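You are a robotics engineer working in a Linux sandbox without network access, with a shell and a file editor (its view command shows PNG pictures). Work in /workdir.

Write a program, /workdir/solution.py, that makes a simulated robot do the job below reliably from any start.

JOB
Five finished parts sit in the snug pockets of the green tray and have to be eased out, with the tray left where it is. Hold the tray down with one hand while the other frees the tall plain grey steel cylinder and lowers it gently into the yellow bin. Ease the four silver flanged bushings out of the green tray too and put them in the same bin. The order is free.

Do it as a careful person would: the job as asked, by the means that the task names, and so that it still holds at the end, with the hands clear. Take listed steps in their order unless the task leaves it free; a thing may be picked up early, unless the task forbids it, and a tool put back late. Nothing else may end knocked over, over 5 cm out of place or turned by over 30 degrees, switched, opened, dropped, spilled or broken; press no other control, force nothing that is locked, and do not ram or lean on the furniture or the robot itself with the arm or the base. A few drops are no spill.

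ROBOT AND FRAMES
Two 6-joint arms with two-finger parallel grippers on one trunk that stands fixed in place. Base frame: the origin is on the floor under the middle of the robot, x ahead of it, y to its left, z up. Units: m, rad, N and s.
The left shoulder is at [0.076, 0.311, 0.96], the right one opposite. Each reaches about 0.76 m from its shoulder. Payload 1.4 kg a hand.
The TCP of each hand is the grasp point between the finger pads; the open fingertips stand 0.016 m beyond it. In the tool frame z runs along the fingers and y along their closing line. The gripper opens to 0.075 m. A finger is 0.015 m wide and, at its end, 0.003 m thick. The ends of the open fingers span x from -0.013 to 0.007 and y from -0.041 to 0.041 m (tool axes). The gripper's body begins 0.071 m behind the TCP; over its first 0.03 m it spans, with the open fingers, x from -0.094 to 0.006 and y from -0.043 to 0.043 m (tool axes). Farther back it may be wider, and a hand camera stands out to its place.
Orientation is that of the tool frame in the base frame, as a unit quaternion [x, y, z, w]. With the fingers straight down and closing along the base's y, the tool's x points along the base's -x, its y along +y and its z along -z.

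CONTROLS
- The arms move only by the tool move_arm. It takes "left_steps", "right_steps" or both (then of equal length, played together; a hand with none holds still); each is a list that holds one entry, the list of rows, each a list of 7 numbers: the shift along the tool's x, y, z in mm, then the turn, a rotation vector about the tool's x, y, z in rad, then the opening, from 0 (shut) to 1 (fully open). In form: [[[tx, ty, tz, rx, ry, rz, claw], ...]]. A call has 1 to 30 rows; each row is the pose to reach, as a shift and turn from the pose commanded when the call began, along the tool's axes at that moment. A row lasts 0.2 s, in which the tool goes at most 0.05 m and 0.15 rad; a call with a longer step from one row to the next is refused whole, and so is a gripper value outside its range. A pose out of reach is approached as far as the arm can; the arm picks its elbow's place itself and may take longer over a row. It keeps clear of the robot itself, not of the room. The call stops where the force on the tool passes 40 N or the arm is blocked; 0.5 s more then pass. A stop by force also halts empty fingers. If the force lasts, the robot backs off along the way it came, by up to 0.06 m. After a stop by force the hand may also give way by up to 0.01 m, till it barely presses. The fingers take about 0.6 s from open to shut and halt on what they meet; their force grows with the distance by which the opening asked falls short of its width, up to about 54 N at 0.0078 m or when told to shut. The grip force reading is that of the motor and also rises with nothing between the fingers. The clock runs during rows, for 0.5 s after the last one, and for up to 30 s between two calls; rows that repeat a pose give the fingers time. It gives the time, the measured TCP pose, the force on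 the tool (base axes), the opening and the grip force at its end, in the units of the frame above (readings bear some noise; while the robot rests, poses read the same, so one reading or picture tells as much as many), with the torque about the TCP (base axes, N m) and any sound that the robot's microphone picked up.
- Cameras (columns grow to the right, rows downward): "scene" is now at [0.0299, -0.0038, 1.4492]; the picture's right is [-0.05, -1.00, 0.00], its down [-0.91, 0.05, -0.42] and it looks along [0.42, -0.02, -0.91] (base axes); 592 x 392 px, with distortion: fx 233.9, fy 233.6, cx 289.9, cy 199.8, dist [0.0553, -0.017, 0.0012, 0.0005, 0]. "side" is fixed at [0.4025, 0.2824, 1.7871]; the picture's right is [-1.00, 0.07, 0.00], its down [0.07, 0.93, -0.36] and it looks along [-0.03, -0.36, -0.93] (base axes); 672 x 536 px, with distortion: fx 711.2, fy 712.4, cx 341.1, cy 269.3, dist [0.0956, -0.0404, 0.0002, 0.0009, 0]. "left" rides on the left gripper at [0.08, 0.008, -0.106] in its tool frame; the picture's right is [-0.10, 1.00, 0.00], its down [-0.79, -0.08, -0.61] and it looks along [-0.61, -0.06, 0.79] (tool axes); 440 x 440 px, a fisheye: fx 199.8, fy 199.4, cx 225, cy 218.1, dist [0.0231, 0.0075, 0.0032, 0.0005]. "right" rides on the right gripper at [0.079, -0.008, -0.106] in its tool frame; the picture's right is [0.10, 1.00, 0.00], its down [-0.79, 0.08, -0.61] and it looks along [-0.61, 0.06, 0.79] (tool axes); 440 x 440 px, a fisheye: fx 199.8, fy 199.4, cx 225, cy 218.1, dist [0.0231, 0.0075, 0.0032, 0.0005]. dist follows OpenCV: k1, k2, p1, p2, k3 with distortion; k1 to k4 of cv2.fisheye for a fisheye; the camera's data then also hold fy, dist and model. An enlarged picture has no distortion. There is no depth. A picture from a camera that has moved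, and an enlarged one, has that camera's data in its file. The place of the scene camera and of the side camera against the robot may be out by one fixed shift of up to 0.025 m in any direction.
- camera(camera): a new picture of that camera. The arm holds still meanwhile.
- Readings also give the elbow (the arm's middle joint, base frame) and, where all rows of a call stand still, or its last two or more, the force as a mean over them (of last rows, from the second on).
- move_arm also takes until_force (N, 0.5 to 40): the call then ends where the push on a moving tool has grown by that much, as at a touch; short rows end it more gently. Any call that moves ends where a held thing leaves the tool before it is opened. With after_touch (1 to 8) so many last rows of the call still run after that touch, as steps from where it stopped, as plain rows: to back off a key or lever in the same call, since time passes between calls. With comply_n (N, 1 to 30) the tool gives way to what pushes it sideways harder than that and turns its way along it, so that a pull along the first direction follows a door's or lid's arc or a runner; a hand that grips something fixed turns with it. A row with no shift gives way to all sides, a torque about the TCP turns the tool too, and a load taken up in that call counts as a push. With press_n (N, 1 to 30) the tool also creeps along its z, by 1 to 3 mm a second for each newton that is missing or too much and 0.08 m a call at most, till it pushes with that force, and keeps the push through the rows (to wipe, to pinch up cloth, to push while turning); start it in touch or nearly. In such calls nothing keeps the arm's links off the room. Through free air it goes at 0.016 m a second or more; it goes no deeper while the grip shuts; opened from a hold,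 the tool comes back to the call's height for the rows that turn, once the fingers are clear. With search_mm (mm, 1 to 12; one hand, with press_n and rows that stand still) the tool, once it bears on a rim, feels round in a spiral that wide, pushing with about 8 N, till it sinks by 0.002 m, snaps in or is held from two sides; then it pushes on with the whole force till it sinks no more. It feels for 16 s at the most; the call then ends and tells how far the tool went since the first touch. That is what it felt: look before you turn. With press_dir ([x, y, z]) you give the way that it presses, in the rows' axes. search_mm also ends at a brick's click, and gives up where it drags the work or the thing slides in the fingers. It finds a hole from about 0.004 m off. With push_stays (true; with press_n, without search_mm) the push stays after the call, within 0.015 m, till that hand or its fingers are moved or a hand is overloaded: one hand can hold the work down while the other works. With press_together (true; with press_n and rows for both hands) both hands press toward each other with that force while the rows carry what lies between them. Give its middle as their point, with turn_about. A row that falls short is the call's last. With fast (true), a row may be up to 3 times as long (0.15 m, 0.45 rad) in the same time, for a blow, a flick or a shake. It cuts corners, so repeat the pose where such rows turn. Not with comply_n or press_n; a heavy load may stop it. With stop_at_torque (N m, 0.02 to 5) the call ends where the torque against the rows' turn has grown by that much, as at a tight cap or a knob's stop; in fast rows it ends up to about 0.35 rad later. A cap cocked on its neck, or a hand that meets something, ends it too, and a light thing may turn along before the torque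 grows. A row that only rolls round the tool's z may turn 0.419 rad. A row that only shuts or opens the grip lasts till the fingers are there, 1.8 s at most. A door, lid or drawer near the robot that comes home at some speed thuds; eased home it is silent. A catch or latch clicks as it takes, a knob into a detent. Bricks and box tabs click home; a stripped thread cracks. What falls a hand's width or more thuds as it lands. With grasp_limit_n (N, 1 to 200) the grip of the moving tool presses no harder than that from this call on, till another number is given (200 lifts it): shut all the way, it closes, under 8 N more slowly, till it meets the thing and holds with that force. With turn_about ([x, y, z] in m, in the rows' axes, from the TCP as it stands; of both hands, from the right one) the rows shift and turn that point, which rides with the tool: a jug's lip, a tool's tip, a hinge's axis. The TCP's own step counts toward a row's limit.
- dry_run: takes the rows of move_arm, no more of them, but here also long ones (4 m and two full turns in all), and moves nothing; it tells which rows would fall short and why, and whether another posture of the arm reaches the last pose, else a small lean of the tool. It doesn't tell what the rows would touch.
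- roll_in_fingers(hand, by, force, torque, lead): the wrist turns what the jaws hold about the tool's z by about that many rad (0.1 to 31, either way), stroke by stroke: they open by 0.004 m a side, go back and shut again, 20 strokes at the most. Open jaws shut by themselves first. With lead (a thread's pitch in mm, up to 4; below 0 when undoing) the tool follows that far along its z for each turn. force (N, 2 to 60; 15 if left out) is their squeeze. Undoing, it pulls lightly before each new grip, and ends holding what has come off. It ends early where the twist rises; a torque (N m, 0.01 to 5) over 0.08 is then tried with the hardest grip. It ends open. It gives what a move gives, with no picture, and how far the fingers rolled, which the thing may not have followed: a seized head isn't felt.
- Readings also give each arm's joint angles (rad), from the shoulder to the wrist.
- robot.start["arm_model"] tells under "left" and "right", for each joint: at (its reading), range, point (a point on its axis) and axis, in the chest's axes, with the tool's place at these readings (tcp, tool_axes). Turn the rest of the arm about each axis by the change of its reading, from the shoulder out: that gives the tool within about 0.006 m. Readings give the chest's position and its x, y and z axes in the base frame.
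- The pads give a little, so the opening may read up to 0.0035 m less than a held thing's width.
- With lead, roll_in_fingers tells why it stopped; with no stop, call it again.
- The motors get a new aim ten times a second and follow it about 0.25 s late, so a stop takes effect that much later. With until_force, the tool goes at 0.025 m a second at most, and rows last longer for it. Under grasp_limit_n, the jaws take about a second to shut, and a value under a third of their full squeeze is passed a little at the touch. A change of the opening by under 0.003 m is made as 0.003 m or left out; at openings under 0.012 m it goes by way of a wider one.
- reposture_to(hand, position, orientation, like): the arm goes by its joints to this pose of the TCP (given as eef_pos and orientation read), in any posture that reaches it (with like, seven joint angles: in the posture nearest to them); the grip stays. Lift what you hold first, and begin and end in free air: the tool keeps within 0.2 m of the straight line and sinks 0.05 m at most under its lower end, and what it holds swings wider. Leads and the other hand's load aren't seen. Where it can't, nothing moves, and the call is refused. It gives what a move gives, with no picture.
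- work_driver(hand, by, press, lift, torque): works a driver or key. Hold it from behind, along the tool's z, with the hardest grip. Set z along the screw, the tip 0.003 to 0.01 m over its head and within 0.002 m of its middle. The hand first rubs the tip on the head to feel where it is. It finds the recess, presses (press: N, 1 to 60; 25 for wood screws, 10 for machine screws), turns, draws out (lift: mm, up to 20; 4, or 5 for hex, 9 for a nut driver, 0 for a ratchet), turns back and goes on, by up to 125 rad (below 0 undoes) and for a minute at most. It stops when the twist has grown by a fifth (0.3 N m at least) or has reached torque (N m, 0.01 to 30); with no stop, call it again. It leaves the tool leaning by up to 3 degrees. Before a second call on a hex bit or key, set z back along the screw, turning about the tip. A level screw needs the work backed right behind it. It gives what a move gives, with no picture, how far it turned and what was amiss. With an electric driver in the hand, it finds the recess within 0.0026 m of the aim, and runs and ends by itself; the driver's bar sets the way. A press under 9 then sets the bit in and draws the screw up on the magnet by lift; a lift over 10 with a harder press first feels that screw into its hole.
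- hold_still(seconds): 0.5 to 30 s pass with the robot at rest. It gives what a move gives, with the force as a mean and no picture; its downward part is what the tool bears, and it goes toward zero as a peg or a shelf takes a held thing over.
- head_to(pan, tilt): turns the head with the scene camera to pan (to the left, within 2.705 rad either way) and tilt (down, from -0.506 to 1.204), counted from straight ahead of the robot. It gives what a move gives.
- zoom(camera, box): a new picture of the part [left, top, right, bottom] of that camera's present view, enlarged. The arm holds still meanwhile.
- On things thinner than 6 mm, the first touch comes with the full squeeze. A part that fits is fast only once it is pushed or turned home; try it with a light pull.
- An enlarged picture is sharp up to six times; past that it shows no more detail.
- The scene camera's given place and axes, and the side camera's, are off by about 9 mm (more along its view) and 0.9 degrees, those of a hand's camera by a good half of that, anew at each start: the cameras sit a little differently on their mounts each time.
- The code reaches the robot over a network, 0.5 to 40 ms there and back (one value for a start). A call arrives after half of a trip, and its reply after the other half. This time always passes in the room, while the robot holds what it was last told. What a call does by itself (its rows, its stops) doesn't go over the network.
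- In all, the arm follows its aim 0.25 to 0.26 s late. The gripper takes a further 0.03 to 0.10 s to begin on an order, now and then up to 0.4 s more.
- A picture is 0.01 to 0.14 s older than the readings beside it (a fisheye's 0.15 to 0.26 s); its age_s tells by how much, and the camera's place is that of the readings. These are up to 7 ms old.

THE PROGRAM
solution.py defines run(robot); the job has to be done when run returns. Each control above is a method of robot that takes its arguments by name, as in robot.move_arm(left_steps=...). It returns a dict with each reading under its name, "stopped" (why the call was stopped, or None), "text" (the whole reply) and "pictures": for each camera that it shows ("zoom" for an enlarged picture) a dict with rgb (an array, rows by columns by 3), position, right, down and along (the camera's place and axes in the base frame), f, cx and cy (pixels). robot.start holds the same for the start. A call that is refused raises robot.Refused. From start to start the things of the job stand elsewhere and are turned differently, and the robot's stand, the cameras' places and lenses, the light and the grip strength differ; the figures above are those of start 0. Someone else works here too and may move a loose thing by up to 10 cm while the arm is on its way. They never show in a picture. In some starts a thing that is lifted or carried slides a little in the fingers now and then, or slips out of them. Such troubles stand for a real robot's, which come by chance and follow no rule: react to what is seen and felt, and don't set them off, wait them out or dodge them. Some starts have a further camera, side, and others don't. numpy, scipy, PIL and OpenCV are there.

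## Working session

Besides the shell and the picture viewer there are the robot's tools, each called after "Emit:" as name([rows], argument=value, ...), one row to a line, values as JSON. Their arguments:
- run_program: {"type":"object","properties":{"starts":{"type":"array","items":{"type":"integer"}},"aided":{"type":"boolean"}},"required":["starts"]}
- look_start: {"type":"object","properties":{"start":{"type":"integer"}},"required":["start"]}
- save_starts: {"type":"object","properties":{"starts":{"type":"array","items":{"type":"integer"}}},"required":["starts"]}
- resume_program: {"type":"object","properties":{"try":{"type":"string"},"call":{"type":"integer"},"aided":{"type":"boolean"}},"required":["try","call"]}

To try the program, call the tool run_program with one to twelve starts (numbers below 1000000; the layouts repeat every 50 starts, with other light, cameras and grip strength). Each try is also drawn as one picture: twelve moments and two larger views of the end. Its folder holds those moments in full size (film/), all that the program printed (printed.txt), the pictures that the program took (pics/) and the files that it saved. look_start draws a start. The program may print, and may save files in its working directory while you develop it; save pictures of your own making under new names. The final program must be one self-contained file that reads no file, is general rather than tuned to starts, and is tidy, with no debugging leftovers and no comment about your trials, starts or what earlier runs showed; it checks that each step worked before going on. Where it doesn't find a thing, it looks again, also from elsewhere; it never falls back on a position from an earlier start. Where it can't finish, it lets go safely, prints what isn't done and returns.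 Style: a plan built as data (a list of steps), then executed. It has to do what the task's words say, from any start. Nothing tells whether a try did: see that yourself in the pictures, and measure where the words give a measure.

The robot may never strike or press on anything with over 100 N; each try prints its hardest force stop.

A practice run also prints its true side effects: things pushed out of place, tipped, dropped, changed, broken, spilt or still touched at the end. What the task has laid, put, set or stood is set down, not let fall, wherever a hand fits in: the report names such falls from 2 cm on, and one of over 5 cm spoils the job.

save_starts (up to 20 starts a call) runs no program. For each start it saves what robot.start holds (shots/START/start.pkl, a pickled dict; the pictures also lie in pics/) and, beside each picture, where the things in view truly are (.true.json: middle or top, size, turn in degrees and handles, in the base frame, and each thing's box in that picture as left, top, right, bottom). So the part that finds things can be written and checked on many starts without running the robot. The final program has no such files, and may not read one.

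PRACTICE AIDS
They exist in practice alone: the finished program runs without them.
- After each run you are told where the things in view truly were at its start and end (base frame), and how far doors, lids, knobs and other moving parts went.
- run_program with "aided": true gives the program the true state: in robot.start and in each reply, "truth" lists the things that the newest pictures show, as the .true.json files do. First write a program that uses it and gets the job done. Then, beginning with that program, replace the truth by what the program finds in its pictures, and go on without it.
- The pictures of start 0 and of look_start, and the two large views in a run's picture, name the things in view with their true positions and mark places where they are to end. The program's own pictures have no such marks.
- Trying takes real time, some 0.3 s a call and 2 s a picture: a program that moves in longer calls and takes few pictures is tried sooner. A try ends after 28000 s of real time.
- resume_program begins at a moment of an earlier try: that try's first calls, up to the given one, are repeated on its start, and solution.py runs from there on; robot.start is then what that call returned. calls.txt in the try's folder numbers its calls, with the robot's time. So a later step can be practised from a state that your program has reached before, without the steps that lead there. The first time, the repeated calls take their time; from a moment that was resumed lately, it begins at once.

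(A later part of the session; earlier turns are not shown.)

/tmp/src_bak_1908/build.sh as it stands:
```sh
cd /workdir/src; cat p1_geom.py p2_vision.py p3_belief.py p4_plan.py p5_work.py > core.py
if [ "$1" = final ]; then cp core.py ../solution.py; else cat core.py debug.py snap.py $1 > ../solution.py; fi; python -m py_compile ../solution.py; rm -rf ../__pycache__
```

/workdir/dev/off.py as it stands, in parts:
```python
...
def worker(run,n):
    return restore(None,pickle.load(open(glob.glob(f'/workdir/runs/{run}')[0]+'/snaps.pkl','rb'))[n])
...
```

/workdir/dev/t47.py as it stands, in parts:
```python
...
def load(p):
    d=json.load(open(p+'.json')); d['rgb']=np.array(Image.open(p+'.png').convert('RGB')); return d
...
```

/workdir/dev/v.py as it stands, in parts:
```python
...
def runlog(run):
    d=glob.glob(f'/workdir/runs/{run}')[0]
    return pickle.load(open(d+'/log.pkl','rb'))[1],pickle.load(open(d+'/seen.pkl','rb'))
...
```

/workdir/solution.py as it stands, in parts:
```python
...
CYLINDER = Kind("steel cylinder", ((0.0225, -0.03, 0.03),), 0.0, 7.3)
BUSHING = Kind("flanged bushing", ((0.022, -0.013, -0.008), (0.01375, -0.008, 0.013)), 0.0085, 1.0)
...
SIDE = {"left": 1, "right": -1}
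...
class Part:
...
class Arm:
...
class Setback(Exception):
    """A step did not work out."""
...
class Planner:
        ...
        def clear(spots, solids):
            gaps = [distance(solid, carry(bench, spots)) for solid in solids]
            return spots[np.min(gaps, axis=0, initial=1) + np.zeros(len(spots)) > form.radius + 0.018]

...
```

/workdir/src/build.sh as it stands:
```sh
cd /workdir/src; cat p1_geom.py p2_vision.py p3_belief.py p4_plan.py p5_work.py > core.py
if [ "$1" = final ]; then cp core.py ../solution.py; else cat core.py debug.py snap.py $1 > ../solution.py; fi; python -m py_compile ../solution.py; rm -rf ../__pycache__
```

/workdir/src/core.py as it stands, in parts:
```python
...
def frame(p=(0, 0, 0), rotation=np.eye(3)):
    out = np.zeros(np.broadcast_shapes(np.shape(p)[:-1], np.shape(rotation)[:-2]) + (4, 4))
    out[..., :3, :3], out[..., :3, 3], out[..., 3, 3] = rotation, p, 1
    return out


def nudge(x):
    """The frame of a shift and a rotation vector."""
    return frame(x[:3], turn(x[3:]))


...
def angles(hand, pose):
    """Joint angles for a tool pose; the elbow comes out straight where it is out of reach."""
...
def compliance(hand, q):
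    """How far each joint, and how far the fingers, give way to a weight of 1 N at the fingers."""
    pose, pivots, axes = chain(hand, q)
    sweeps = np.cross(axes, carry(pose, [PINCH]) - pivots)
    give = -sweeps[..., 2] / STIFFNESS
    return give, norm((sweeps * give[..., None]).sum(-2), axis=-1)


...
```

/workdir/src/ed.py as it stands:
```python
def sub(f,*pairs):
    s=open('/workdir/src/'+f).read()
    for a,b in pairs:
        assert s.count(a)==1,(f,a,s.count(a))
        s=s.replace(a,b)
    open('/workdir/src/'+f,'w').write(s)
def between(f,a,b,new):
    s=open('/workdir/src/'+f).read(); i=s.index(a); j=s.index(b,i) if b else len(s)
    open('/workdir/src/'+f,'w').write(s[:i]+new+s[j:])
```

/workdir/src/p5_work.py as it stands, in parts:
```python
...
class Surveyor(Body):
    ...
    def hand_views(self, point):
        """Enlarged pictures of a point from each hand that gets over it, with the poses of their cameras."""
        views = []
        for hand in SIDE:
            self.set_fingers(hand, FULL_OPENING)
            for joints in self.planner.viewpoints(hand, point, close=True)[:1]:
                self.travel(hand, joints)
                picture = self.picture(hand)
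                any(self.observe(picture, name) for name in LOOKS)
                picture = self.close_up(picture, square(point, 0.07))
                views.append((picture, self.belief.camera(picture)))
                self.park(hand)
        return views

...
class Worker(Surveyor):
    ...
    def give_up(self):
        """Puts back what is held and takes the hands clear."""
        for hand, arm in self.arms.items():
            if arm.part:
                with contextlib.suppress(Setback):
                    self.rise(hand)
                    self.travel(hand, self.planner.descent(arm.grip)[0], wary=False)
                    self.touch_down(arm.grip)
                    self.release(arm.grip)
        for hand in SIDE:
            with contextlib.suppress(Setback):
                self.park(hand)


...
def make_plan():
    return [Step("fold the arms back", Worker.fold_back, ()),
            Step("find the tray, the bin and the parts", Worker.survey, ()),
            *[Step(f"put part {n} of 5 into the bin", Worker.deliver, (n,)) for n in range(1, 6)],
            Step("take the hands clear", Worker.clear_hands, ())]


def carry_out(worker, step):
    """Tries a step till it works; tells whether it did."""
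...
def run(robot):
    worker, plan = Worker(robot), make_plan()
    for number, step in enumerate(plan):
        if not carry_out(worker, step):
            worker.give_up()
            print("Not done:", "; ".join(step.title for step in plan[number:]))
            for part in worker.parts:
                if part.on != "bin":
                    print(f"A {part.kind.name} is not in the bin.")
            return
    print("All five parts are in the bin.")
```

```bash
cd /workdir/src; bash build.sh; cat drops.py | head -40; cat snap.py | head -30
```

```text
DICE = np.random.default_rng(); DROPS = {}
@wrap(Worker, "pick")
def _(old, s, part, x):
    old(s, part, x); DROPS[part] = n = DROPS.get(part, 0) + 1
    if n == 1 or n == 2 and DICE.random() < .3:
        h = x.hand; d = DICE.normal(0, .012 if DICE.random() < .5 else .03, 3) * [1, 1, 0]
        T = frame(d) @ s.tool(h)
        if s.planner.room(h, s.belief.joints(h, T), .06, s.planner.solids(), True, True).min() > .005 and in_range(s.belief.joints(h, T)): s.slide(h, T, STEADY)
        D("INJECT"); s.set_fingers(h, x.form.opening, 3); s.slide(h, raised(s.tool(h), .03), STEADY); s.set_fingers(h, 0.0, 3)

def snapshot(s):
    S = lambda x: x and tuple(tuple(v) if i == 2 and v else v for i, v in enumerate(x))
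    return copy.deepcopy(dict(state=s.belief.state, cover=s.belief.cover, spots=s.planner.bench_spots,
        parts=[(p.kind.name, p.on, p.middle, p.axis, p.seated, p.lost) for p in s.parts],
        arms={h: dict(vars(a), part=a.part and s.parts.index(a.part) + 1, grip=S(a.grip), stance=S(a.stance)) for h, a in s.arms.items()}))
def restore(robot, d):
    s = Worker.__new__(Worker); s.robot, s.belief = robot, Belief(); s.belief.state, s.belief.cover = d["state"], d["cover"]; WORKER.append(s)
    s.parts = [Part(CYLINDER if p[0][0] == "s" else BUSHING, *p[1:]) for p in d["parts"]]
    forms = [*UPRIGHT.values(), *LYING.values(), FLANGE_UP]
    S = lambda x: x and Stance(*x)._replace(form=x[2] and min(forms, key=lambda f: norm(np.array(f, float)[:5] - np.array(x[2], float)[:5])))
    s.arms = {h: Arm(**dict(a, part=a["part"] and s.parts[a["part"] - 1], grip=S(a["grip"]), stance=S(a["stance"]))) for h, a in d["arms"].items()}
    s.planner = Planner(s.belief, s.arms, s.parts); s.planner.bench_spots = d["spots"]; s.planner.fence_off_background()
    s.attempted, s.surveyed, s.finger_views, s.tray_views = None, True, {h: [0] * 3 for h in SIDE}, []; s.overview = s.picture("scene"); return s
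SNAPS = []
@wrap(Body, "call")
def _(old, s, *a, **k): SNAPS.append(snapshot(s)); return old(s, *a, **k)
```

Emit:
run_program(starts=[394,422], aided=true)

```text
start 394: the program ran to its end; ended at 595 s after 282 calls; force stops 0; side effects: none; picture: runs/052_start394/film.png
truly, at the start (base frame, m): pocket tray middle [0.293, 0.372, 0.723], turned -45.0 degrees; steel blank middle [0.328, 0.301, 0.749], turned -45.0 degrees; parts bin middle [0.528, 0.049, 0.777], turned 17.0 degrees; flanged bushing middle [0.257, 0.372, 0.732], turned -45.0 degrees; flanged bushing middle [0.293, 0.408, 0.732], turned -45.0 degrees; flanged bushing middle [0.328, 0.372, 0.732], turned -45.0 degrees; flanged bushing middle [0.257, 0.443, 0.732], turned -45.0 degrees
truly, at the end (base frame, m): pocket tray middle [0.291, 0.367, 0.723], turned -47.0 degrees; steel blank middle [0.558, 0.038, 0.749], turned -5.0 degrees; parts bin middle [0.527, 0.049, 0.777], turned 17.0 degrees; flanged bushing middle [0.478, 0.08, 0.732], turned -99.0 degrees; flanged bushing middle [0.524, 0.127, 0.732], turned -174.0 degrees; flanged bushing middle [0.496, 0.02, 0.732], turned -34.0 degrees; flanged bushing middle [0.588, -0.016, 0.732], turned 162.0 degrees; reject tray middle [0.149, 0.709, 0.735], turned -45.0 degrees
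truly, parts that move: bench scale tare button slides from 0 (shut) to 2 (open) mm: -0 at the start, -0 to -0 on the way, -0 at the end; gauge lifting lever turns from 0 (shut) to 60 (open) degrees: 0 at the start, 0 to 0 on the way, 0 at the end; gauge power button slides from 0 (shut) to 3 (open) mm: -0 at the start, -0 to -0 on the way, -0 at the end; gauge plunger slides from 0 (shut) to 21 (open) mm: -0 at the start, -0 to -0 on the way, -0 at the end
put part 1 of 5 into the bin: the right arm stopped short: stopped in row 23 (right hand): the arm was blocked; the commanded pose is now the measured one
All five parts are in the bin.

start 422: the program ran to its end; ended at 718 s after 348 calls; force stops 0; side effects: none; picture: runs/052_start422/film.png
truly, at the start (base frame, m): pocket tray middle [0.57, 0.119, 0.723], turned -90.0 degrees; steel blank middle [0.545, 0.043, 0.749], turned -90.0 degrees; parts bin middle [0.467, -0.292, 0.777], turned 6.0 degrees; flanged bushing middle [0.545, 0.144, 0.732], turned -90.0 degrees; flanged bushing middle [0.595, 0.144, 0.732], turned -90.0 degrees; flanged bushing middle [0.595, 0.094, 0.732], turned -90.0 degrees; flanged bushing middle [0.595, 0.195, 0.732], turned -90.0 degrees
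truly, at the end (base frame, m): pocket tray middle [0.566, 0.12, 0.723], turned -89.0 degrees; steel blank middle [0.459, -0.218, 0.749], turned -77.0 degrees; parts bin middle [0.467, -0.292, 0.777], turned 6.0 degrees; flanged bushing middle [0.517, -0.335, 0.732], turned -84.0 degrees; flanged bushing middle [0.48, -0.376, 0.732], turned 161.0 degrees; flanged bushing middle [0.432, -0.3, 0.732], turned -131.0 degrees; flanged bushing middle [0.486, -0.277, 0.732], turned -31.0 degrees
truly, parts that move: bench scale tare button slides from 0 (shut) to 2 (open) mm: -0 at the start, -0 to -0 on the way, -0 at the end; gauge lifting lever turns from 0 (shut) to 60 (open) degrees: 0 at the start, 0 to 0 on the way, 0 at the end; gauge power button slides from 0 (shut) to 3 (open) mm: -0 at the start, -0 to -0 on the way, -0 at the end; gauge plunger slides from 0 (shut) to 21 (open) mm: -0 at the start, -0 to -0 on the way, -0 at the end
put part 2 of 5 into the bin: the flanged bushing slipped out of the right hand
All five parts are in the bin.
```

```bash
cd /workdir/runs; n=$(grep -n "SETBACK" 052_start394/dbg.txt | head -1 | cut -d: -f1); sed -n "$((n-22)),$((n+16))p" 052_start394/dbg.txt | cut -c1-260; echo ------; n=$(grep -n "SETBACK" 052_start422/dbg.txt | head -1 | cut -d: -f1); sed -n "$((n-28)),$((n+6))p" 052_start422/dbg.txt | cut -c1-260; grep -E "TRUTH|FOUND" 052_start422/dbg.txt | sed -n 1,40p | cut -c1-150
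```

```text
left_eef_pos: [0.3614, 0.3403, 0.7338]
left_orientation: [0.12, 0.97, -0.173, 0.119]
left_contact_force: [-0.1, 0.4, 2.5]
left_moment: [0.02, 0.04, -0.01]
left_finger_gap: 0.0
left_grasp_force: 44.6
left_joint angles: [-0.288, 0.613, 0.0, 2.149, 0.297, 1.154, -0.517]
left_elbow: [0.225, 0.3489, 1.1762]
right_eef_pos: [0.3042, 0.2847, 0.7969]
right_orientation: [-0.307, 0.852, 0.125, 0.406]
right_contact_force: [-0.1, 1.8, -5.7]
right_moment: [-0.08, 0.01, 0.02]
right_finger_gap: 0.0442
right_grasp_force: 58.3
right_joint angles: [1.269, 1.141, 0.0, 0.993, 0.234, 2.037, 0.386]
right_elbow: [0.1372, -0.0519, 1.0701]
right joints allow a turn about the tool's z of: [0.524, -2.443]
chest position: [0.0001, -0.0, 0.9601]
chest axes: [[1.0, 0.0, 0.0], [0.0, 1.0, 0.0], [0.0, 0.0, 1.0]]
head pan, tilt: [-0.049, 1.049]
stops so far: 1
stopped in row 23 (right hand): the arm was blocked; the commanded pose is now the measured one
 55 SETBACK the right arm stopped short: stopped in row 23 (right hand): the arm was blocked; the commanded pose is now the measured one
 57   slide right z 113.9 err [ 0.3  0.3 -3.5] defl [  1. -47. -22. -94. -31.  -2.] F [0.4, 2.0, -5.1] gap 0.0442
 58    TRUTH ('ste', (0.314, 0.274, 0.805), None, 8)
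 58    learn scene tray True 63 1.00 news [3.2 1.9 4.5] left [2.9 1.9 4.5] thing [-0.   0.1  0. ]
 58    learn scene bin True 151 0.97 news [ 7.5 -6.3  6.9] left [ 7.4 -6.1  6.8] thing [ 0. -0. -0.]
 60  travel right t 120.8 err [ 1.5  0.1 -0.3] gap 0.0442
 61    TRUTH ('ste', (0.554, 0.036, 0.894), None, 1)
 61    learn scene tray True 166 0.97 news [ 3.3 -4.  -5.8] left [ 4.5 -3.4 -5.3] thing [ 0.2 -0.   0. ]
 61    learn scene bin True 136 0.97 news [ 5.6 -7.8  5.2] left [ 5.5 -7.7  5.2] thing [ 0. -0. -0.]
 62    learn right bin True 72 0.95 news [-0.4  0.4  2.6] left [1.  0.2 0.2] thing [ 0.   0.  -0.1]
 63   slide right z 193.9 err [ 2.  -0.4 -0.3] defl [ -0. -41. -22. -95.  53.   0.] F [4.6, 2.3, -5.9] gap 0.0442
 64   slide right z 128.9 err [-0.2 -1.5 -2. ] defl [  1. -37. -30. -95.  48.   2.] F [-2.1, -0.3, -5.5] gap 0.0442
 65    TRUTH ('ste', (0.554, 0.036, 0.825), None, 1)
 65    learn right bin True 77 0.96 news [-1.2  1.1  0.3] left [-1.4  0.6 -0. ] thing [-0.6 -0.4 -0.1]
 66   slide right z 76.9 err [ 0.5 -0.8 -1.9] defl [  0. -39. -22. -95.  48.  -1.] F [2.7, 0.4, -4.4] gap 0.0442
 67    TRUTH ('ste', (0.555, 0.036, 0.773), None, 0)
 67    learn right bin True 76 0.86 news [-0.  -0.2 -1.3] left [-0.2 -0.  -0.1] thing [-0.2 -0.   0.3]
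------
101   slide right z 30.9 err [-1.1 -1.3 -1. ] defl [ 0.  3. -8. -0.  1.  0.] F [-6.0, -4.2, 0.6] gap 0.0372
103   slide right z 95.9 err [ -1.4  -4.3 -10.7] defl [  3. -19. -16. -12.   6.  -0.] F [-2.1, -0.2, -1.3] gap 0.027
104    TRUTH ('fla', (0.543, 0.144, 0.732), None, 0)
104    TRUTH ('fla', (0.591, 0.091, 0.786), None, 1)
104    learn scene tray True 147 0.95 news [ 6.1  2.  -2.3] left [ 6.5  1.7 -2.4] thing [-0.3 -0.  -0.1]
104    learn scene bin True 66 0.81 news [-15.2  -7.4  -4.6] left [-15.   -7.4  -4.5] thing [ 0. -0.  0.]
105 !! t: 202.9
left_eef_pos: [0.5438, 0.1957, 0.7452]
left_orientation: [-0.21, 0.943, -0.143, 0.214]
left_contact_force: [0.3, 0.3, 0.2]
left_moment: [-0.05, -0.07, -0.01]
left_finger_gap: 0.0
left_grasp_force: 34.9
left_joint angles: [0.122, 0.853, 0.0, 1.667, 0.115, 1.449, 0.592]
left_elbow: [0.2769, 0.2732, 1.134]
right_eef_pos: [0.6091, 0.0124, 0.8874]
right_orientation: [-0.42, 0.798, 0.116, 0.417]
right_contact_force: [-0.2, 0.3, 0.3]
right_moment: [0.01, 0.01, -0.03]
right_finger_gap: 0.0
right_grasp_force: 36.0
right_joint angles: [0.489, 0.897, 0.0, 1.124, 0.244, 1.363, -0.382]
right_elbow: [0.26, -0.1939, 1.125]
right joints allow a turn about the tool's z of: [2.443, -1.571]
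chest position: [-0.0001, -0.0001, 0.9601]
chest axes: [[1.0, 0.0, 0.0], [0.0, 1.0, 0.0], [0.0, 0.0, 1.0]]
head pan, tilt: [-0.052, 1.049]
stopped in row 7 (right hand): the held thing left the tool; the commanded pose is now the measured one
107 SETBACK the flanged bushing slipped out of the right hand
110  travel right t 213.9 err [0.6 0.2 0.1] gap 0.0
113   slide left z 79.6 err [-2.6  0.2 -3.8] defl [ 1. -4. -8.  5. -2. -0.] F [-0.2, -0.3, -0.4] gap 0.0
114  travel left t 225.5 err [ 0.9 -0.1 -0.7] gap 0.0
115    TRUTH ('poc', (0.568, 0.119, 0.723), -90.0, 0)
115    TRUTH ('fla', (0.593, 0.145, 0.732), None, 0)
115    TRUTH ('fla', (0.594, 0.045, 0.737), None, 16)
  2    TRUTH ('poc', (0.57, 0.119, 0.723), -90.0, 0)
  2    TRUTH ('ste', (0.545, 0.043, 0.749), None, 0)
  2    TRUTH ('par', (0.467, -0.292, 0.777), 6.0, 0)
  2    TRUTH ('fla', (0.545, 0.144, 0.732), None, 0)
  2    TRUTH ('fla', (0.595, 0.144, 0.732), None, 0)
  2    TRUTH ('fla', (0.595, 0.094, 0.732), None, 0)
  2    TRUTH ('fla', (0.595, 0.195, 0.732), None, 0)
 52    TRUTH ('fla', (0.544, 0.144, 0.732), None, 0)
 57    TRUTH ('ste', (0.54, 0.041, 0.802), None, 1)
 60    TRUTH ('ste', (0.462, -0.219, 0.891), None, 1)
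 61    TRUTH ('poc', (0.569, 0.119, 0.723), -90.0, 0)
 64    TRUTH ('ste', (0.459, -0.219, 0.828), None, 0)
 66    TRUTH ('ste', (0.458, -0.218, 0.776), None, 1)
 77    TRUTH ('ste', (0.459, -0.218, 0.749), None, 0)
 77    TRUTH ('fla', (0.594, 0.144, 0.732), None, 0)
 77    TRUTH ('fla', (0.594, 0.195, 0.732), None, 0)
 95    TRUTH ('fla', (0.594, 0.145, 0.732), None, 0)
 95    TRUTH ('fla', (0.594, 0.094, 0.732), None, 0)
104    TRUTH ('fla', (0.543, 0.144, 0.732), None, 0)
104    TRUTH ('fla', (0.591, 0.091, 0.786), None, 1)
115    TRUTH ('poc', (0.568, 0.119, 0.723), -90.0, 0)
115    TRUTH ('fla', (0.593, 0.145, 0.732), None, 0)
115    TRUTH ('fla', (0.594, 0.045, 0.737), None, 16)
115    TRUTH ('fla', (0.593, 0.195, 0.732), None, 0)
130 FOUND flanged bushing tray [584.1  50.2 737.2] [74.8 25.7 21. ] tilt 17 tray [557.5 124.7 716.3]
154    TRUTH ('fla', (0.592, 0.043, 0.795), None, 15)
157    TRUTH ('fla', (0.433, -0.3, 0.881), None, 11)
161    TRUTH ('fla', (0.432, -0.3, 0.814), None, 12)
163    TRUTH ('fla', (0.431, -0.3, 0.764), None, 12)
173    TRUTH ('fla', (0.542, 0.144, 0.732), None, 0)
173    TRUTH ('fla', (0.432, -0.3, 0.732), None, 0)
179    TRUTH ('fla', (0.592, 0.195, 0.732), None, 0)
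198    TRUTH ('poc', (0.567, 0.119, 0.723), -90.0, 0)
198    TRUTH ('fla', (0.539, 0.143, 0.787), None, 1)
198    TRUTH ('fla', (0.592, 0.145, 0.732), None, 0)
201    TRUTH ('poc', (0.567, 0.119, 0.723), -89.0, 0)
201    TRUTH ('fla', (0.51, -0.333, 0.88), None, 21)
205    TRUTH ('fla', (0.508, -0.333, 0.815), None, 21)
208    TRUTH ('fla', (0.509, -0.333, 0.764), None, 21)
218    TRUTH ('fla', (0.517, -0.335, 0.732), None, 0)
```

```bash
cd /workdir/runs; n=$(grep -n "SETBACK" 052_start394/dbg.txt | head -1 | cut -d: -f1); sed -n "1,$((n-23))p" 052_start394/dbg.txt | tail -32 | cut -c1-230; sed -n 45,60p 052_start394/calls.txt | tr '\n' ';'; ls 052_start394/pics | sed -n 14,30p | tr '\n' ' '; grep -l "was blocked" */printed.txt
```

```text
 16  travel left t 19.9 err [-0.7  0.6  1. ] gap 0.075
 17    learn left bin True 185 0.95 news [ 0.6  1.6 -1.2] left [ 0.1 -0.4  0.3] thing [-3.8  1.6 -0.4]
 19  travel left t 30.4 err [ 0.5 -0.6 -1.5] gap 0.075
 21  travel right t 39.4 err [ 1.4 -0.1  1.2] gap 0.075
 23    learn right tray True 87 0.81 news [  7.8 -10.  -13.2] left [-0.2 -0.8  1.2] thing [-0.1  1.2  0.6]
 24  travel right t 43.9 err [ 0.9 -0.4  2. ] gap 0.075
 25    learn right bin True 136 0.99 news [2.9 4.5 5.5] left [0.  0.7 0.6] thing [-1.6 -2.5 -0.7]
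 27  travel right t 50.9 err [1.3 0.1 1. ] gap 0.075
 28    learn scene tray True 161 0.94 news [ 4.6 -4.  -6.1] left [ 5.3 -3.3 -5.3] thing [0. 0. 0.]
 28    learn scene bin True 147 0.94 news [ 7.8 -8.1  6.7] left [ 7.6 -7.6  6.7] thing [-0. -0.  0.]
 29    learn scene tray True 160 0.94 news [ 4.6 -3.7 -6. ] left [ 5.2 -3.2 -5.4] thing [ 0. -0.  0.]
 29    learn scene bin True 147 0.94 news [ 7.5 -8.3  7.1] left [ 7.4 -7.9  7. ] thing [ 0. -0. -0.]
 29 ROUTE steel cylinder tray | left tray [75.8 25.2  4. ] tilt 25 side -19 cost 4.0 | right tray [ 75.8 -25.2   4. ] tilt 55 side 0 cost 7.8 | right bin [ 20.5 -20.    4. ] tilt 55 side 0 cost 6.1 4.7s
 32  travel left t 65.5 err [-1.6 -0.9 -1.2] gap 0.0
 33    learn scene tray True 162 0.96 news [ 3.8 -2.4 -5.4] left [ 4.3 -2.2 -5. ] thing [-0.  -0.1  0. ]
 33    learn scene bin True 152 0.97 news [10.7 -6.6  8.8] left [10.5 -6.5  8.7] thing [-0. -0. -0.]
 34    learn left tray True 108 0.94 news [-0.   3.7  1.6] left [-0.3  0.2  0.1] thing [ 0.7 -0.3 -0.2]
 35   slide left z 79.6 err [-1.3  0.6 -0.1] defl [-3.  3. -5.  1.  1. -2.] F [1.8, -0.3, -1.8] gap 0.0
 36   slide left z 39.6 err [-2.  -0.2 -0.3] defl [-2.  1. -5. -1.  1. -1.] F [-2.8, -1.6, 0.6] gap 0.0
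 37    learn left tray True 101 0.94 news [-0.   0.6  0.1] left [-0.1 -0.   0.1] thing [ 0.2 -0.1  0.1]
 38   slide left z 19.6 err [-2.5 -1.1  1.4] defl [ -0.   3.   1. -17.   3.  -3.] F [-3.6, -0.2, 2.2] gap 0.0
 44  travel right t 87.8 err [-0.1 -1.5 -0.3] gap 0.06
 45    TRUTH ('ste', (0.328, 0.3, 0.749), None, 0)
 45    learn scene tray True 62 1.00 news [5.2 1.8 4.4] left [4.6 1.7 4.4] thing [-0.2  0.1 -0.1]
 45    learn scene bin True 152 0.97 news [ 8.3 -5.4  7.2] left [ 8.2 -5.3  7.1] thing [-0. -0. -0.]
 46    learn right tray True 95 0.87 news [ 1.5  0.4 -7.3] left [ 0.   0.3 -0.3] thing [-0.1 -0.1 -0.1]
 47   slide right z 113.9 err [-1.  -1.4 -6. ] defl [-1. -9. -1. -1.  1. -1.] F [-0.5, -2.2, 0.3] gap 0.06
 48   slide right z 86.9 err [-0.1 -0.9  1.3] defl [ 0.  5. -3. -4. -0. -1.] F [0.0, -3.8, 1.9] gap 0.06
 49    learn right tray True 93 0.88 news [-0.2  0.7 -0.2] left [-0.   0.2 -0.1] thing [-0.  -0.1  0.1]
 50   slide right z 48.9 err [0.3 0.5 2.1] defl [ 1.  5. -4.  4. -2.  3.] F [-0.6, -0.4, 0.4] gap 0.06
 51   slide right z 48.9 err [0.7 0.6 2.5] defl [ 1.  5. -2.  2. -3.  3.] F [1.6, 4.9, -1.7] gap 0.06
 53 !! t: 102.2
45 87.8 s zoom;46 88.0 s camera;47 89.6 s move_arm;48 91.2 s move_arm;49 91.2 s camera;50 94.2 s move_arm;51 95.3 s move_arm;52 96.6 s move_arm;53 102.2 s move_arm;54 103.0 s reposture_to;55 103.7 s reposture_to;56 104.8 s move_arm;57 108.7 s move_arm;58 108.7 s zoom;59 117.3 s move_arm;60 120.8 s move_arm;007_zoom.png 009_zoom.json 009_zoom.png 011_scene.json 011_scene.png 012_zoom.json 012_zoom.png 013_zoom.json 013_zoom.png 016_zoom.json 016_zoom.png 017_left.json 017_left.png 019_left.json 019_left.png 026_zoom.json 026_zoom.png 019_start12/printed.txt
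020_start12/printed.txt
021_start12/printed.txt
022_start12/printed.txt
024_start10/printed.txt
026_start34/printed.txt
026_start44/printed.txt
032_start101/printed.txt
032_start107/printed.txt
035_start239/printed.txt
036_start310/printed.txt
051_start394/printed.txt
052_start394/printed.txt
```

```bash
cd /workdir/dev; cat > t50.py <<'EOF'
from v import *
run=sys.argv[1]; calls,seen=runlog(run); snaps=pickle.load(open(f'/workdir/runs/{run}/snaps.pkl','rb'))
np.set_printoptions(precision=3)
h=sys.argv[2]
for n in eval(sys.argv[3]):
    c,_,k,r=calls[n-1]; a=snaps[n-1]['arms'][h]
    print(n,c,'load',a['load'],'q0',a['joints'],'aim0',angles(h,a['aim']))
    if c=='move_arm' and h+'_steps' in k:
        for i,row in enumerate(k[h+'_steps'][0]):
            T=a['aim']@nudge(np.array(row[:6])*[1e-3,1e-3,1e-3,1,1,1]); print('   ',i+1,T[:3,3],angles(h,T))
    if h+'_eef_pos' in r:
        T=frame(r[h+'_eef_pos'],Rotation.from_quat(r[h+'_orientation']).as_matrix()); print('  ->',T[:3,3],angles(h,T),r[h+'_contact_force'],r['stopped'], 'lead',compliance(h,angles(h,T))[1]*7.3)
EOF
python t50.py 052_start394 right "range(52,58)"; grep -E "TRUTH \('poc" ../runs/052_start394/dbg.txt
```

```text
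52 move_arm load 0.0 q0 [ 1.27   1.22   0.985  0.02  -0.493  0.382] aim0 [ 1.271  1.225  0.982  0.022 -0.496  0.385]
    1 [0.315 0.308 0.78 ] [ 1.271  1.225  0.982  0.022 -0.496  0.385]
    2 [0.315 0.308 0.78 ] [ 1.271  1.225  0.982  0.022 -0.496  0.385]
    3 [0.315 0.308 0.78 ] [ 1.271  1.225  0.982  0.022 -0.496  0.385]
  -> [0.316 0.309 0.782] [ 1.271  1.222  0.983  0.02  -0.494  0.383] [-0.5, -0.7, -0.2] None lead 0.08228466672275027
53 move_arm load 7.3 q0 [ 1.271  1.222  0.983  0.02  -0.494  0.383] aim0 [ 1.271  1.225  0.982  0.022 -0.496  0.385]
    1 [0.318 0.313 0.792] [ 1.271  1.213  0.978  0.006 -0.5    0.385]
    2 [0.32  0.318 0.804] [ 1.271  1.201  0.974 -0.01  -0.504  0.385]
    3 [0.322 0.323 0.817] [ 1.271  1.189  0.97  -0.026 -0.508  0.384]
    4 [0.324 0.327 0.829] [ 1.271  1.177  0.965 -0.041 -0.512  0.384]
    5 [0.326 0.332 0.842] [ 1.271  1.165  0.961 -0.057 -0.517  0.384]
    6 [0.328 0.336 0.855] [ 1.271  1.153  0.957 -0.073 -0.521  0.384]
    7 [0.33  0.339 0.868] [ 1.271  1.14   0.953 -0.089 -0.525  0.384]
    8 [0.33  0.339 0.87 ] [ 1.271  1.136  0.953 -0.085 -0.525  0.384]
    9 [0.33  0.339 0.873] [ 1.271  1.131  0.953 -0.08  -0.525  0.384]
    10 [0.33  0.339 0.875] [ 1.271  1.126  0.954 -0.076 -0.525  0.384]
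    11 [0.33  0.338 0.877] [ 1.271  1.121  0.954 -0.071 -0.525  0.384]
    12 [0.329 0.338 0.879] [ 1.271  1.116  0.954 -0.067 -0.525  0.384]
    13 [0.329 0.338 0.882] [ 1.271  1.111  0.954 -0.062 -0.525  0.384]
    14 [0.33  0.34  0.892] [ 1.271  1.104  0.939 -0.054 -0.525  0.384]
    15 [0.33  0.34  0.896] [ 1.271  1.096  0.939 -0.045 -0.525  0.384]
    16 [0.33  0.339 0.9  ] [ 1.271  1.088  0.938 -0.036 -0.525  0.384]
    17 [0.33  0.339 0.904] [ 1.271  1.08   0.937 -0.028 -0.525  0.384]
    18 [0.329 0.338 0.912] [ 1.271  1.066  0.932 -0.009 -0.525  0.384]
    19 [0.329 0.337 0.92 ] [ 1.271  1.052  0.928  0.009 -0.525  0.384]
    20 [0.329 0.336 0.927] [ 1.271  1.039  0.921  0.029 -0.525  0.384]
    21 [0.329 0.335 0.935] [ 1.271  1.026  0.914  0.049 -0.525  0.384]
    22 [0.329 0.335 0.935] [ 1.271  1.026  0.914  0.049 -0.525  0.384]
    23 [0.326 0.33  0.899] [ 1.271  1.067  0.934  0.05  -0.52   0.383]
  -> [0.304 0.285 0.797] [ 1.27   1.143  0.99   0.237 -0.467  0.386] [-0.1, 1.8, -5.7] stopped in row 23 (right hand): the arm was blocked; the commanded pose is now the measured one lead 0.07280891382998514
54 reposture_to load 7.3 q0 [ 1.27   1.143  0.99   0.237 -0.467  0.386] aim0 [ 1.271  1.067  0.934  0.05  -0.52   0.383]
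  -> [0.304 0.285 0.797] [ 1.27   1.143  0.99   0.237 -0.467  0.386] [0.2, 0.6, -4.2] None lead 0.07280891382998514
55 reposture_to load 7.3 q0 [ 1.27   1.143  0.99   0.237 -0.467  0.386] aim0 [ 1.27   1.143  0.99   0.237 -0.467  0.386]
  -> [0.305 0.285 0.796] [ 1.268  1.142  0.996  0.222 -0.466  0.385] [-2.5, -10.2, -4.2] None lead 0.07337547972515152
56 move_arm load 7.3 q0 [ 1.268  1.142  0.996  0.222 -0.466  0.385] aim0 [ 1.27   1.104  0.964  0.141 -0.496  0.385]
  -> [0.304 0.286 0.797] [ 1.27   1.142  0.996  0.222 -0.467  0.389] [-2.0, -6.3, -4.6] None lead 0.0734168515579134
57 move_arm load 7.3 q0 [ 1.27   1.142  0.996  0.222 -0.467  0.389] aim0 [ 1.27   1.104  0.964  0.141 -0.496  0.385]
    1 [0.318 0.313 0.857] [ 1.27   1.091  0.96   0.138 -0.497  0.386]
    2 [0.319 0.315 0.868] [ 1.27   1.077  0.956  0.134 -0.499  0.387]
    3 [0.32  0.318 0.879] [ 1.27   1.064  0.951  0.131 -0.5    0.388]
    4 [0.32  0.318 0.881] [ 1.27   1.06   0.95   0.136 -0.5    0.388]
    5 [0.319 0.317 0.884] [ 1.27   1.056  0.948  0.141 -0.5    0.388]
    6 [0.319 0.317 0.886] [ 1.27   1.052  0.947  0.147 -0.5    0.388]
    7 [0.319 0.317 0.888] [ 1.27   1.048  0.945  0.152 -0.5    0.388]
    8 [0.319 0.317 0.89 ] [ 1.27   1.044  0.944  0.157 -0.5    0.388]
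    9 [0.319 0.316 0.893] [ 1.27   1.04   0.943  0.163 -0.5    0.388]
    10 [0.319 0.316 0.897] [ 1.27   1.034  0.939  0.173 -0.5    0.388]
    11 [0.319 0.315 0.9  ] [ 1.27   1.027  0.935  0.183 -0.5    0.388]
    12 [0.319 0.315 0.904] [ 1.27   1.021  0.931  0.193 -0.5    0.388]
    13 [0.319 0.315 0.908] [ 1.27   1.015  0.927  0.203 -0.5    0.388]
    14 [0.318 0.314 0.916] [ 1.27   1.004  0.917  0.224 -0.5    0.388]
    15 [0.318 0.313 0.924] [ 1.27   0.993  0.906  0.246 -0.5    0.388]
    16 [0.318 0.313 0.924] [ 1.27   0.993  0.906  0.246 -0.5    0.388]
    17 [0.316 0.308 0.894] [ 1.27   1.029  0.924  0.246 -0.496  0.388]
  -> [0.304 0.286 0.84 ] [ 1.269  1.076  0.946  0.34  -0.465  0.39 ] [0.4, 2.0, -5.1] None lead 0.07220607338216302
  2    TRUTH ('poc', (0.293, 0.372, 0.723), -45.0, 0)
 77    TRUTH ('poc', (0.292, 0.372, 0.723), -45.0, 0)
 98    TRUTH ('poc', (0.292, 0.371, 0.723), -45.0, 0)
149    TRUTH ('poc', (0.292, 0.37, 0.723), -46.0, 0)
199    TRUTH ('poc', (0.291, 0.369, 0.723), -46.0, 0)
217    TRUTH ('poc', (0.291, 0.368, 0.723), -46.0, 0)
249    TRUTH ('poc', (0.291, 0.367, 0.723), -47.0, 0)
```

```bash
cd /workdir/src; cat > e.py <<'EOF'
from ed import *
sub('p5_work.py',('''        """Puts back what is held and takes the hands clear."""
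''','''        """Puts back what is held, takes the hands clear and tells what is left undone."""
'''),
('''        for hand in SIDE:
            with contextlib.suppress(Setback):
                self.park(hand)
''','''        for hand in SIDE:
            try:
                self.park(hand)
            except Setback as setback:
                print(f"The {hand} hand is not clear: {setback}")
        inside = [part.kind for part in self.parts if part.on == "bin"]
        for kind, count in ((CYLINDER, 1), (BUSHING, 4)):
            if inside.count(kind) < count:
                print(f"Not in the bin: {count - inside.count(kind)} x {kind.name}")
'''),
('''    worker, plan = Worker(robot), make_plan()
    for number, step in enumerate(plan):
        if not carry_out(worker, step):
            worker.give_up()
            print("Not done:", "; ".join(step.title for step in plan[number:]))
            for part in worker.parts:
                if part.on != "bin":
                    print(f"A {part.kind.name} is not in the bin.")
            return
''','''    worker = Worker(robot)
    for step in make_plan():
        if not carry_out(worker, step):
            print(f"Not done: {step.title}")
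            worker.give_up()
            return
'''))
EOF
python e.py; rm e.py; bash build.sh final; python /tmp/lint.py | grep -v " [xyzid]$"; awk 'length>120' p?_*.py; cp ../solution.py ../dev/final_053.py; grep -c DEBUG ../solution.py
cd /workdir; python - <<'EOF'
import importlib.util,sys
sys.dont_write_bytecode=True
sp=importlib.util.spec_from_file_location('s','/workdir/solution.py'); s=importlib.util.module_from_spec(sp); sys.modules['s']=s; sp.loader.exec_module(s)
w=s.Worker.__new__(s.Worker); w.arms={h:s.Arm() for h in s.SIDE}
def park(h):
    if h=='right': raise s.Setback('the right arm finds no free way')
w.park=park
w.parts=[s.Part(s.CYLINDER,'bin',0,0)]+[s.Part(s.BUSHING,o,0,0) for o in ('bin','bin','bench','tray')]
w.give_up(); w.parts=[]; w.give_up()
EOF
```

```text
once: ['run']
0
The right hand is not clear: the right arm finds no free way
Not in the bin: 2 x flanged bushing
The right hand is not clear: the right arm finds no free way
Not in the bin: 1 x steel cylinder
Not in the bin: 4 x flanged bushing
```

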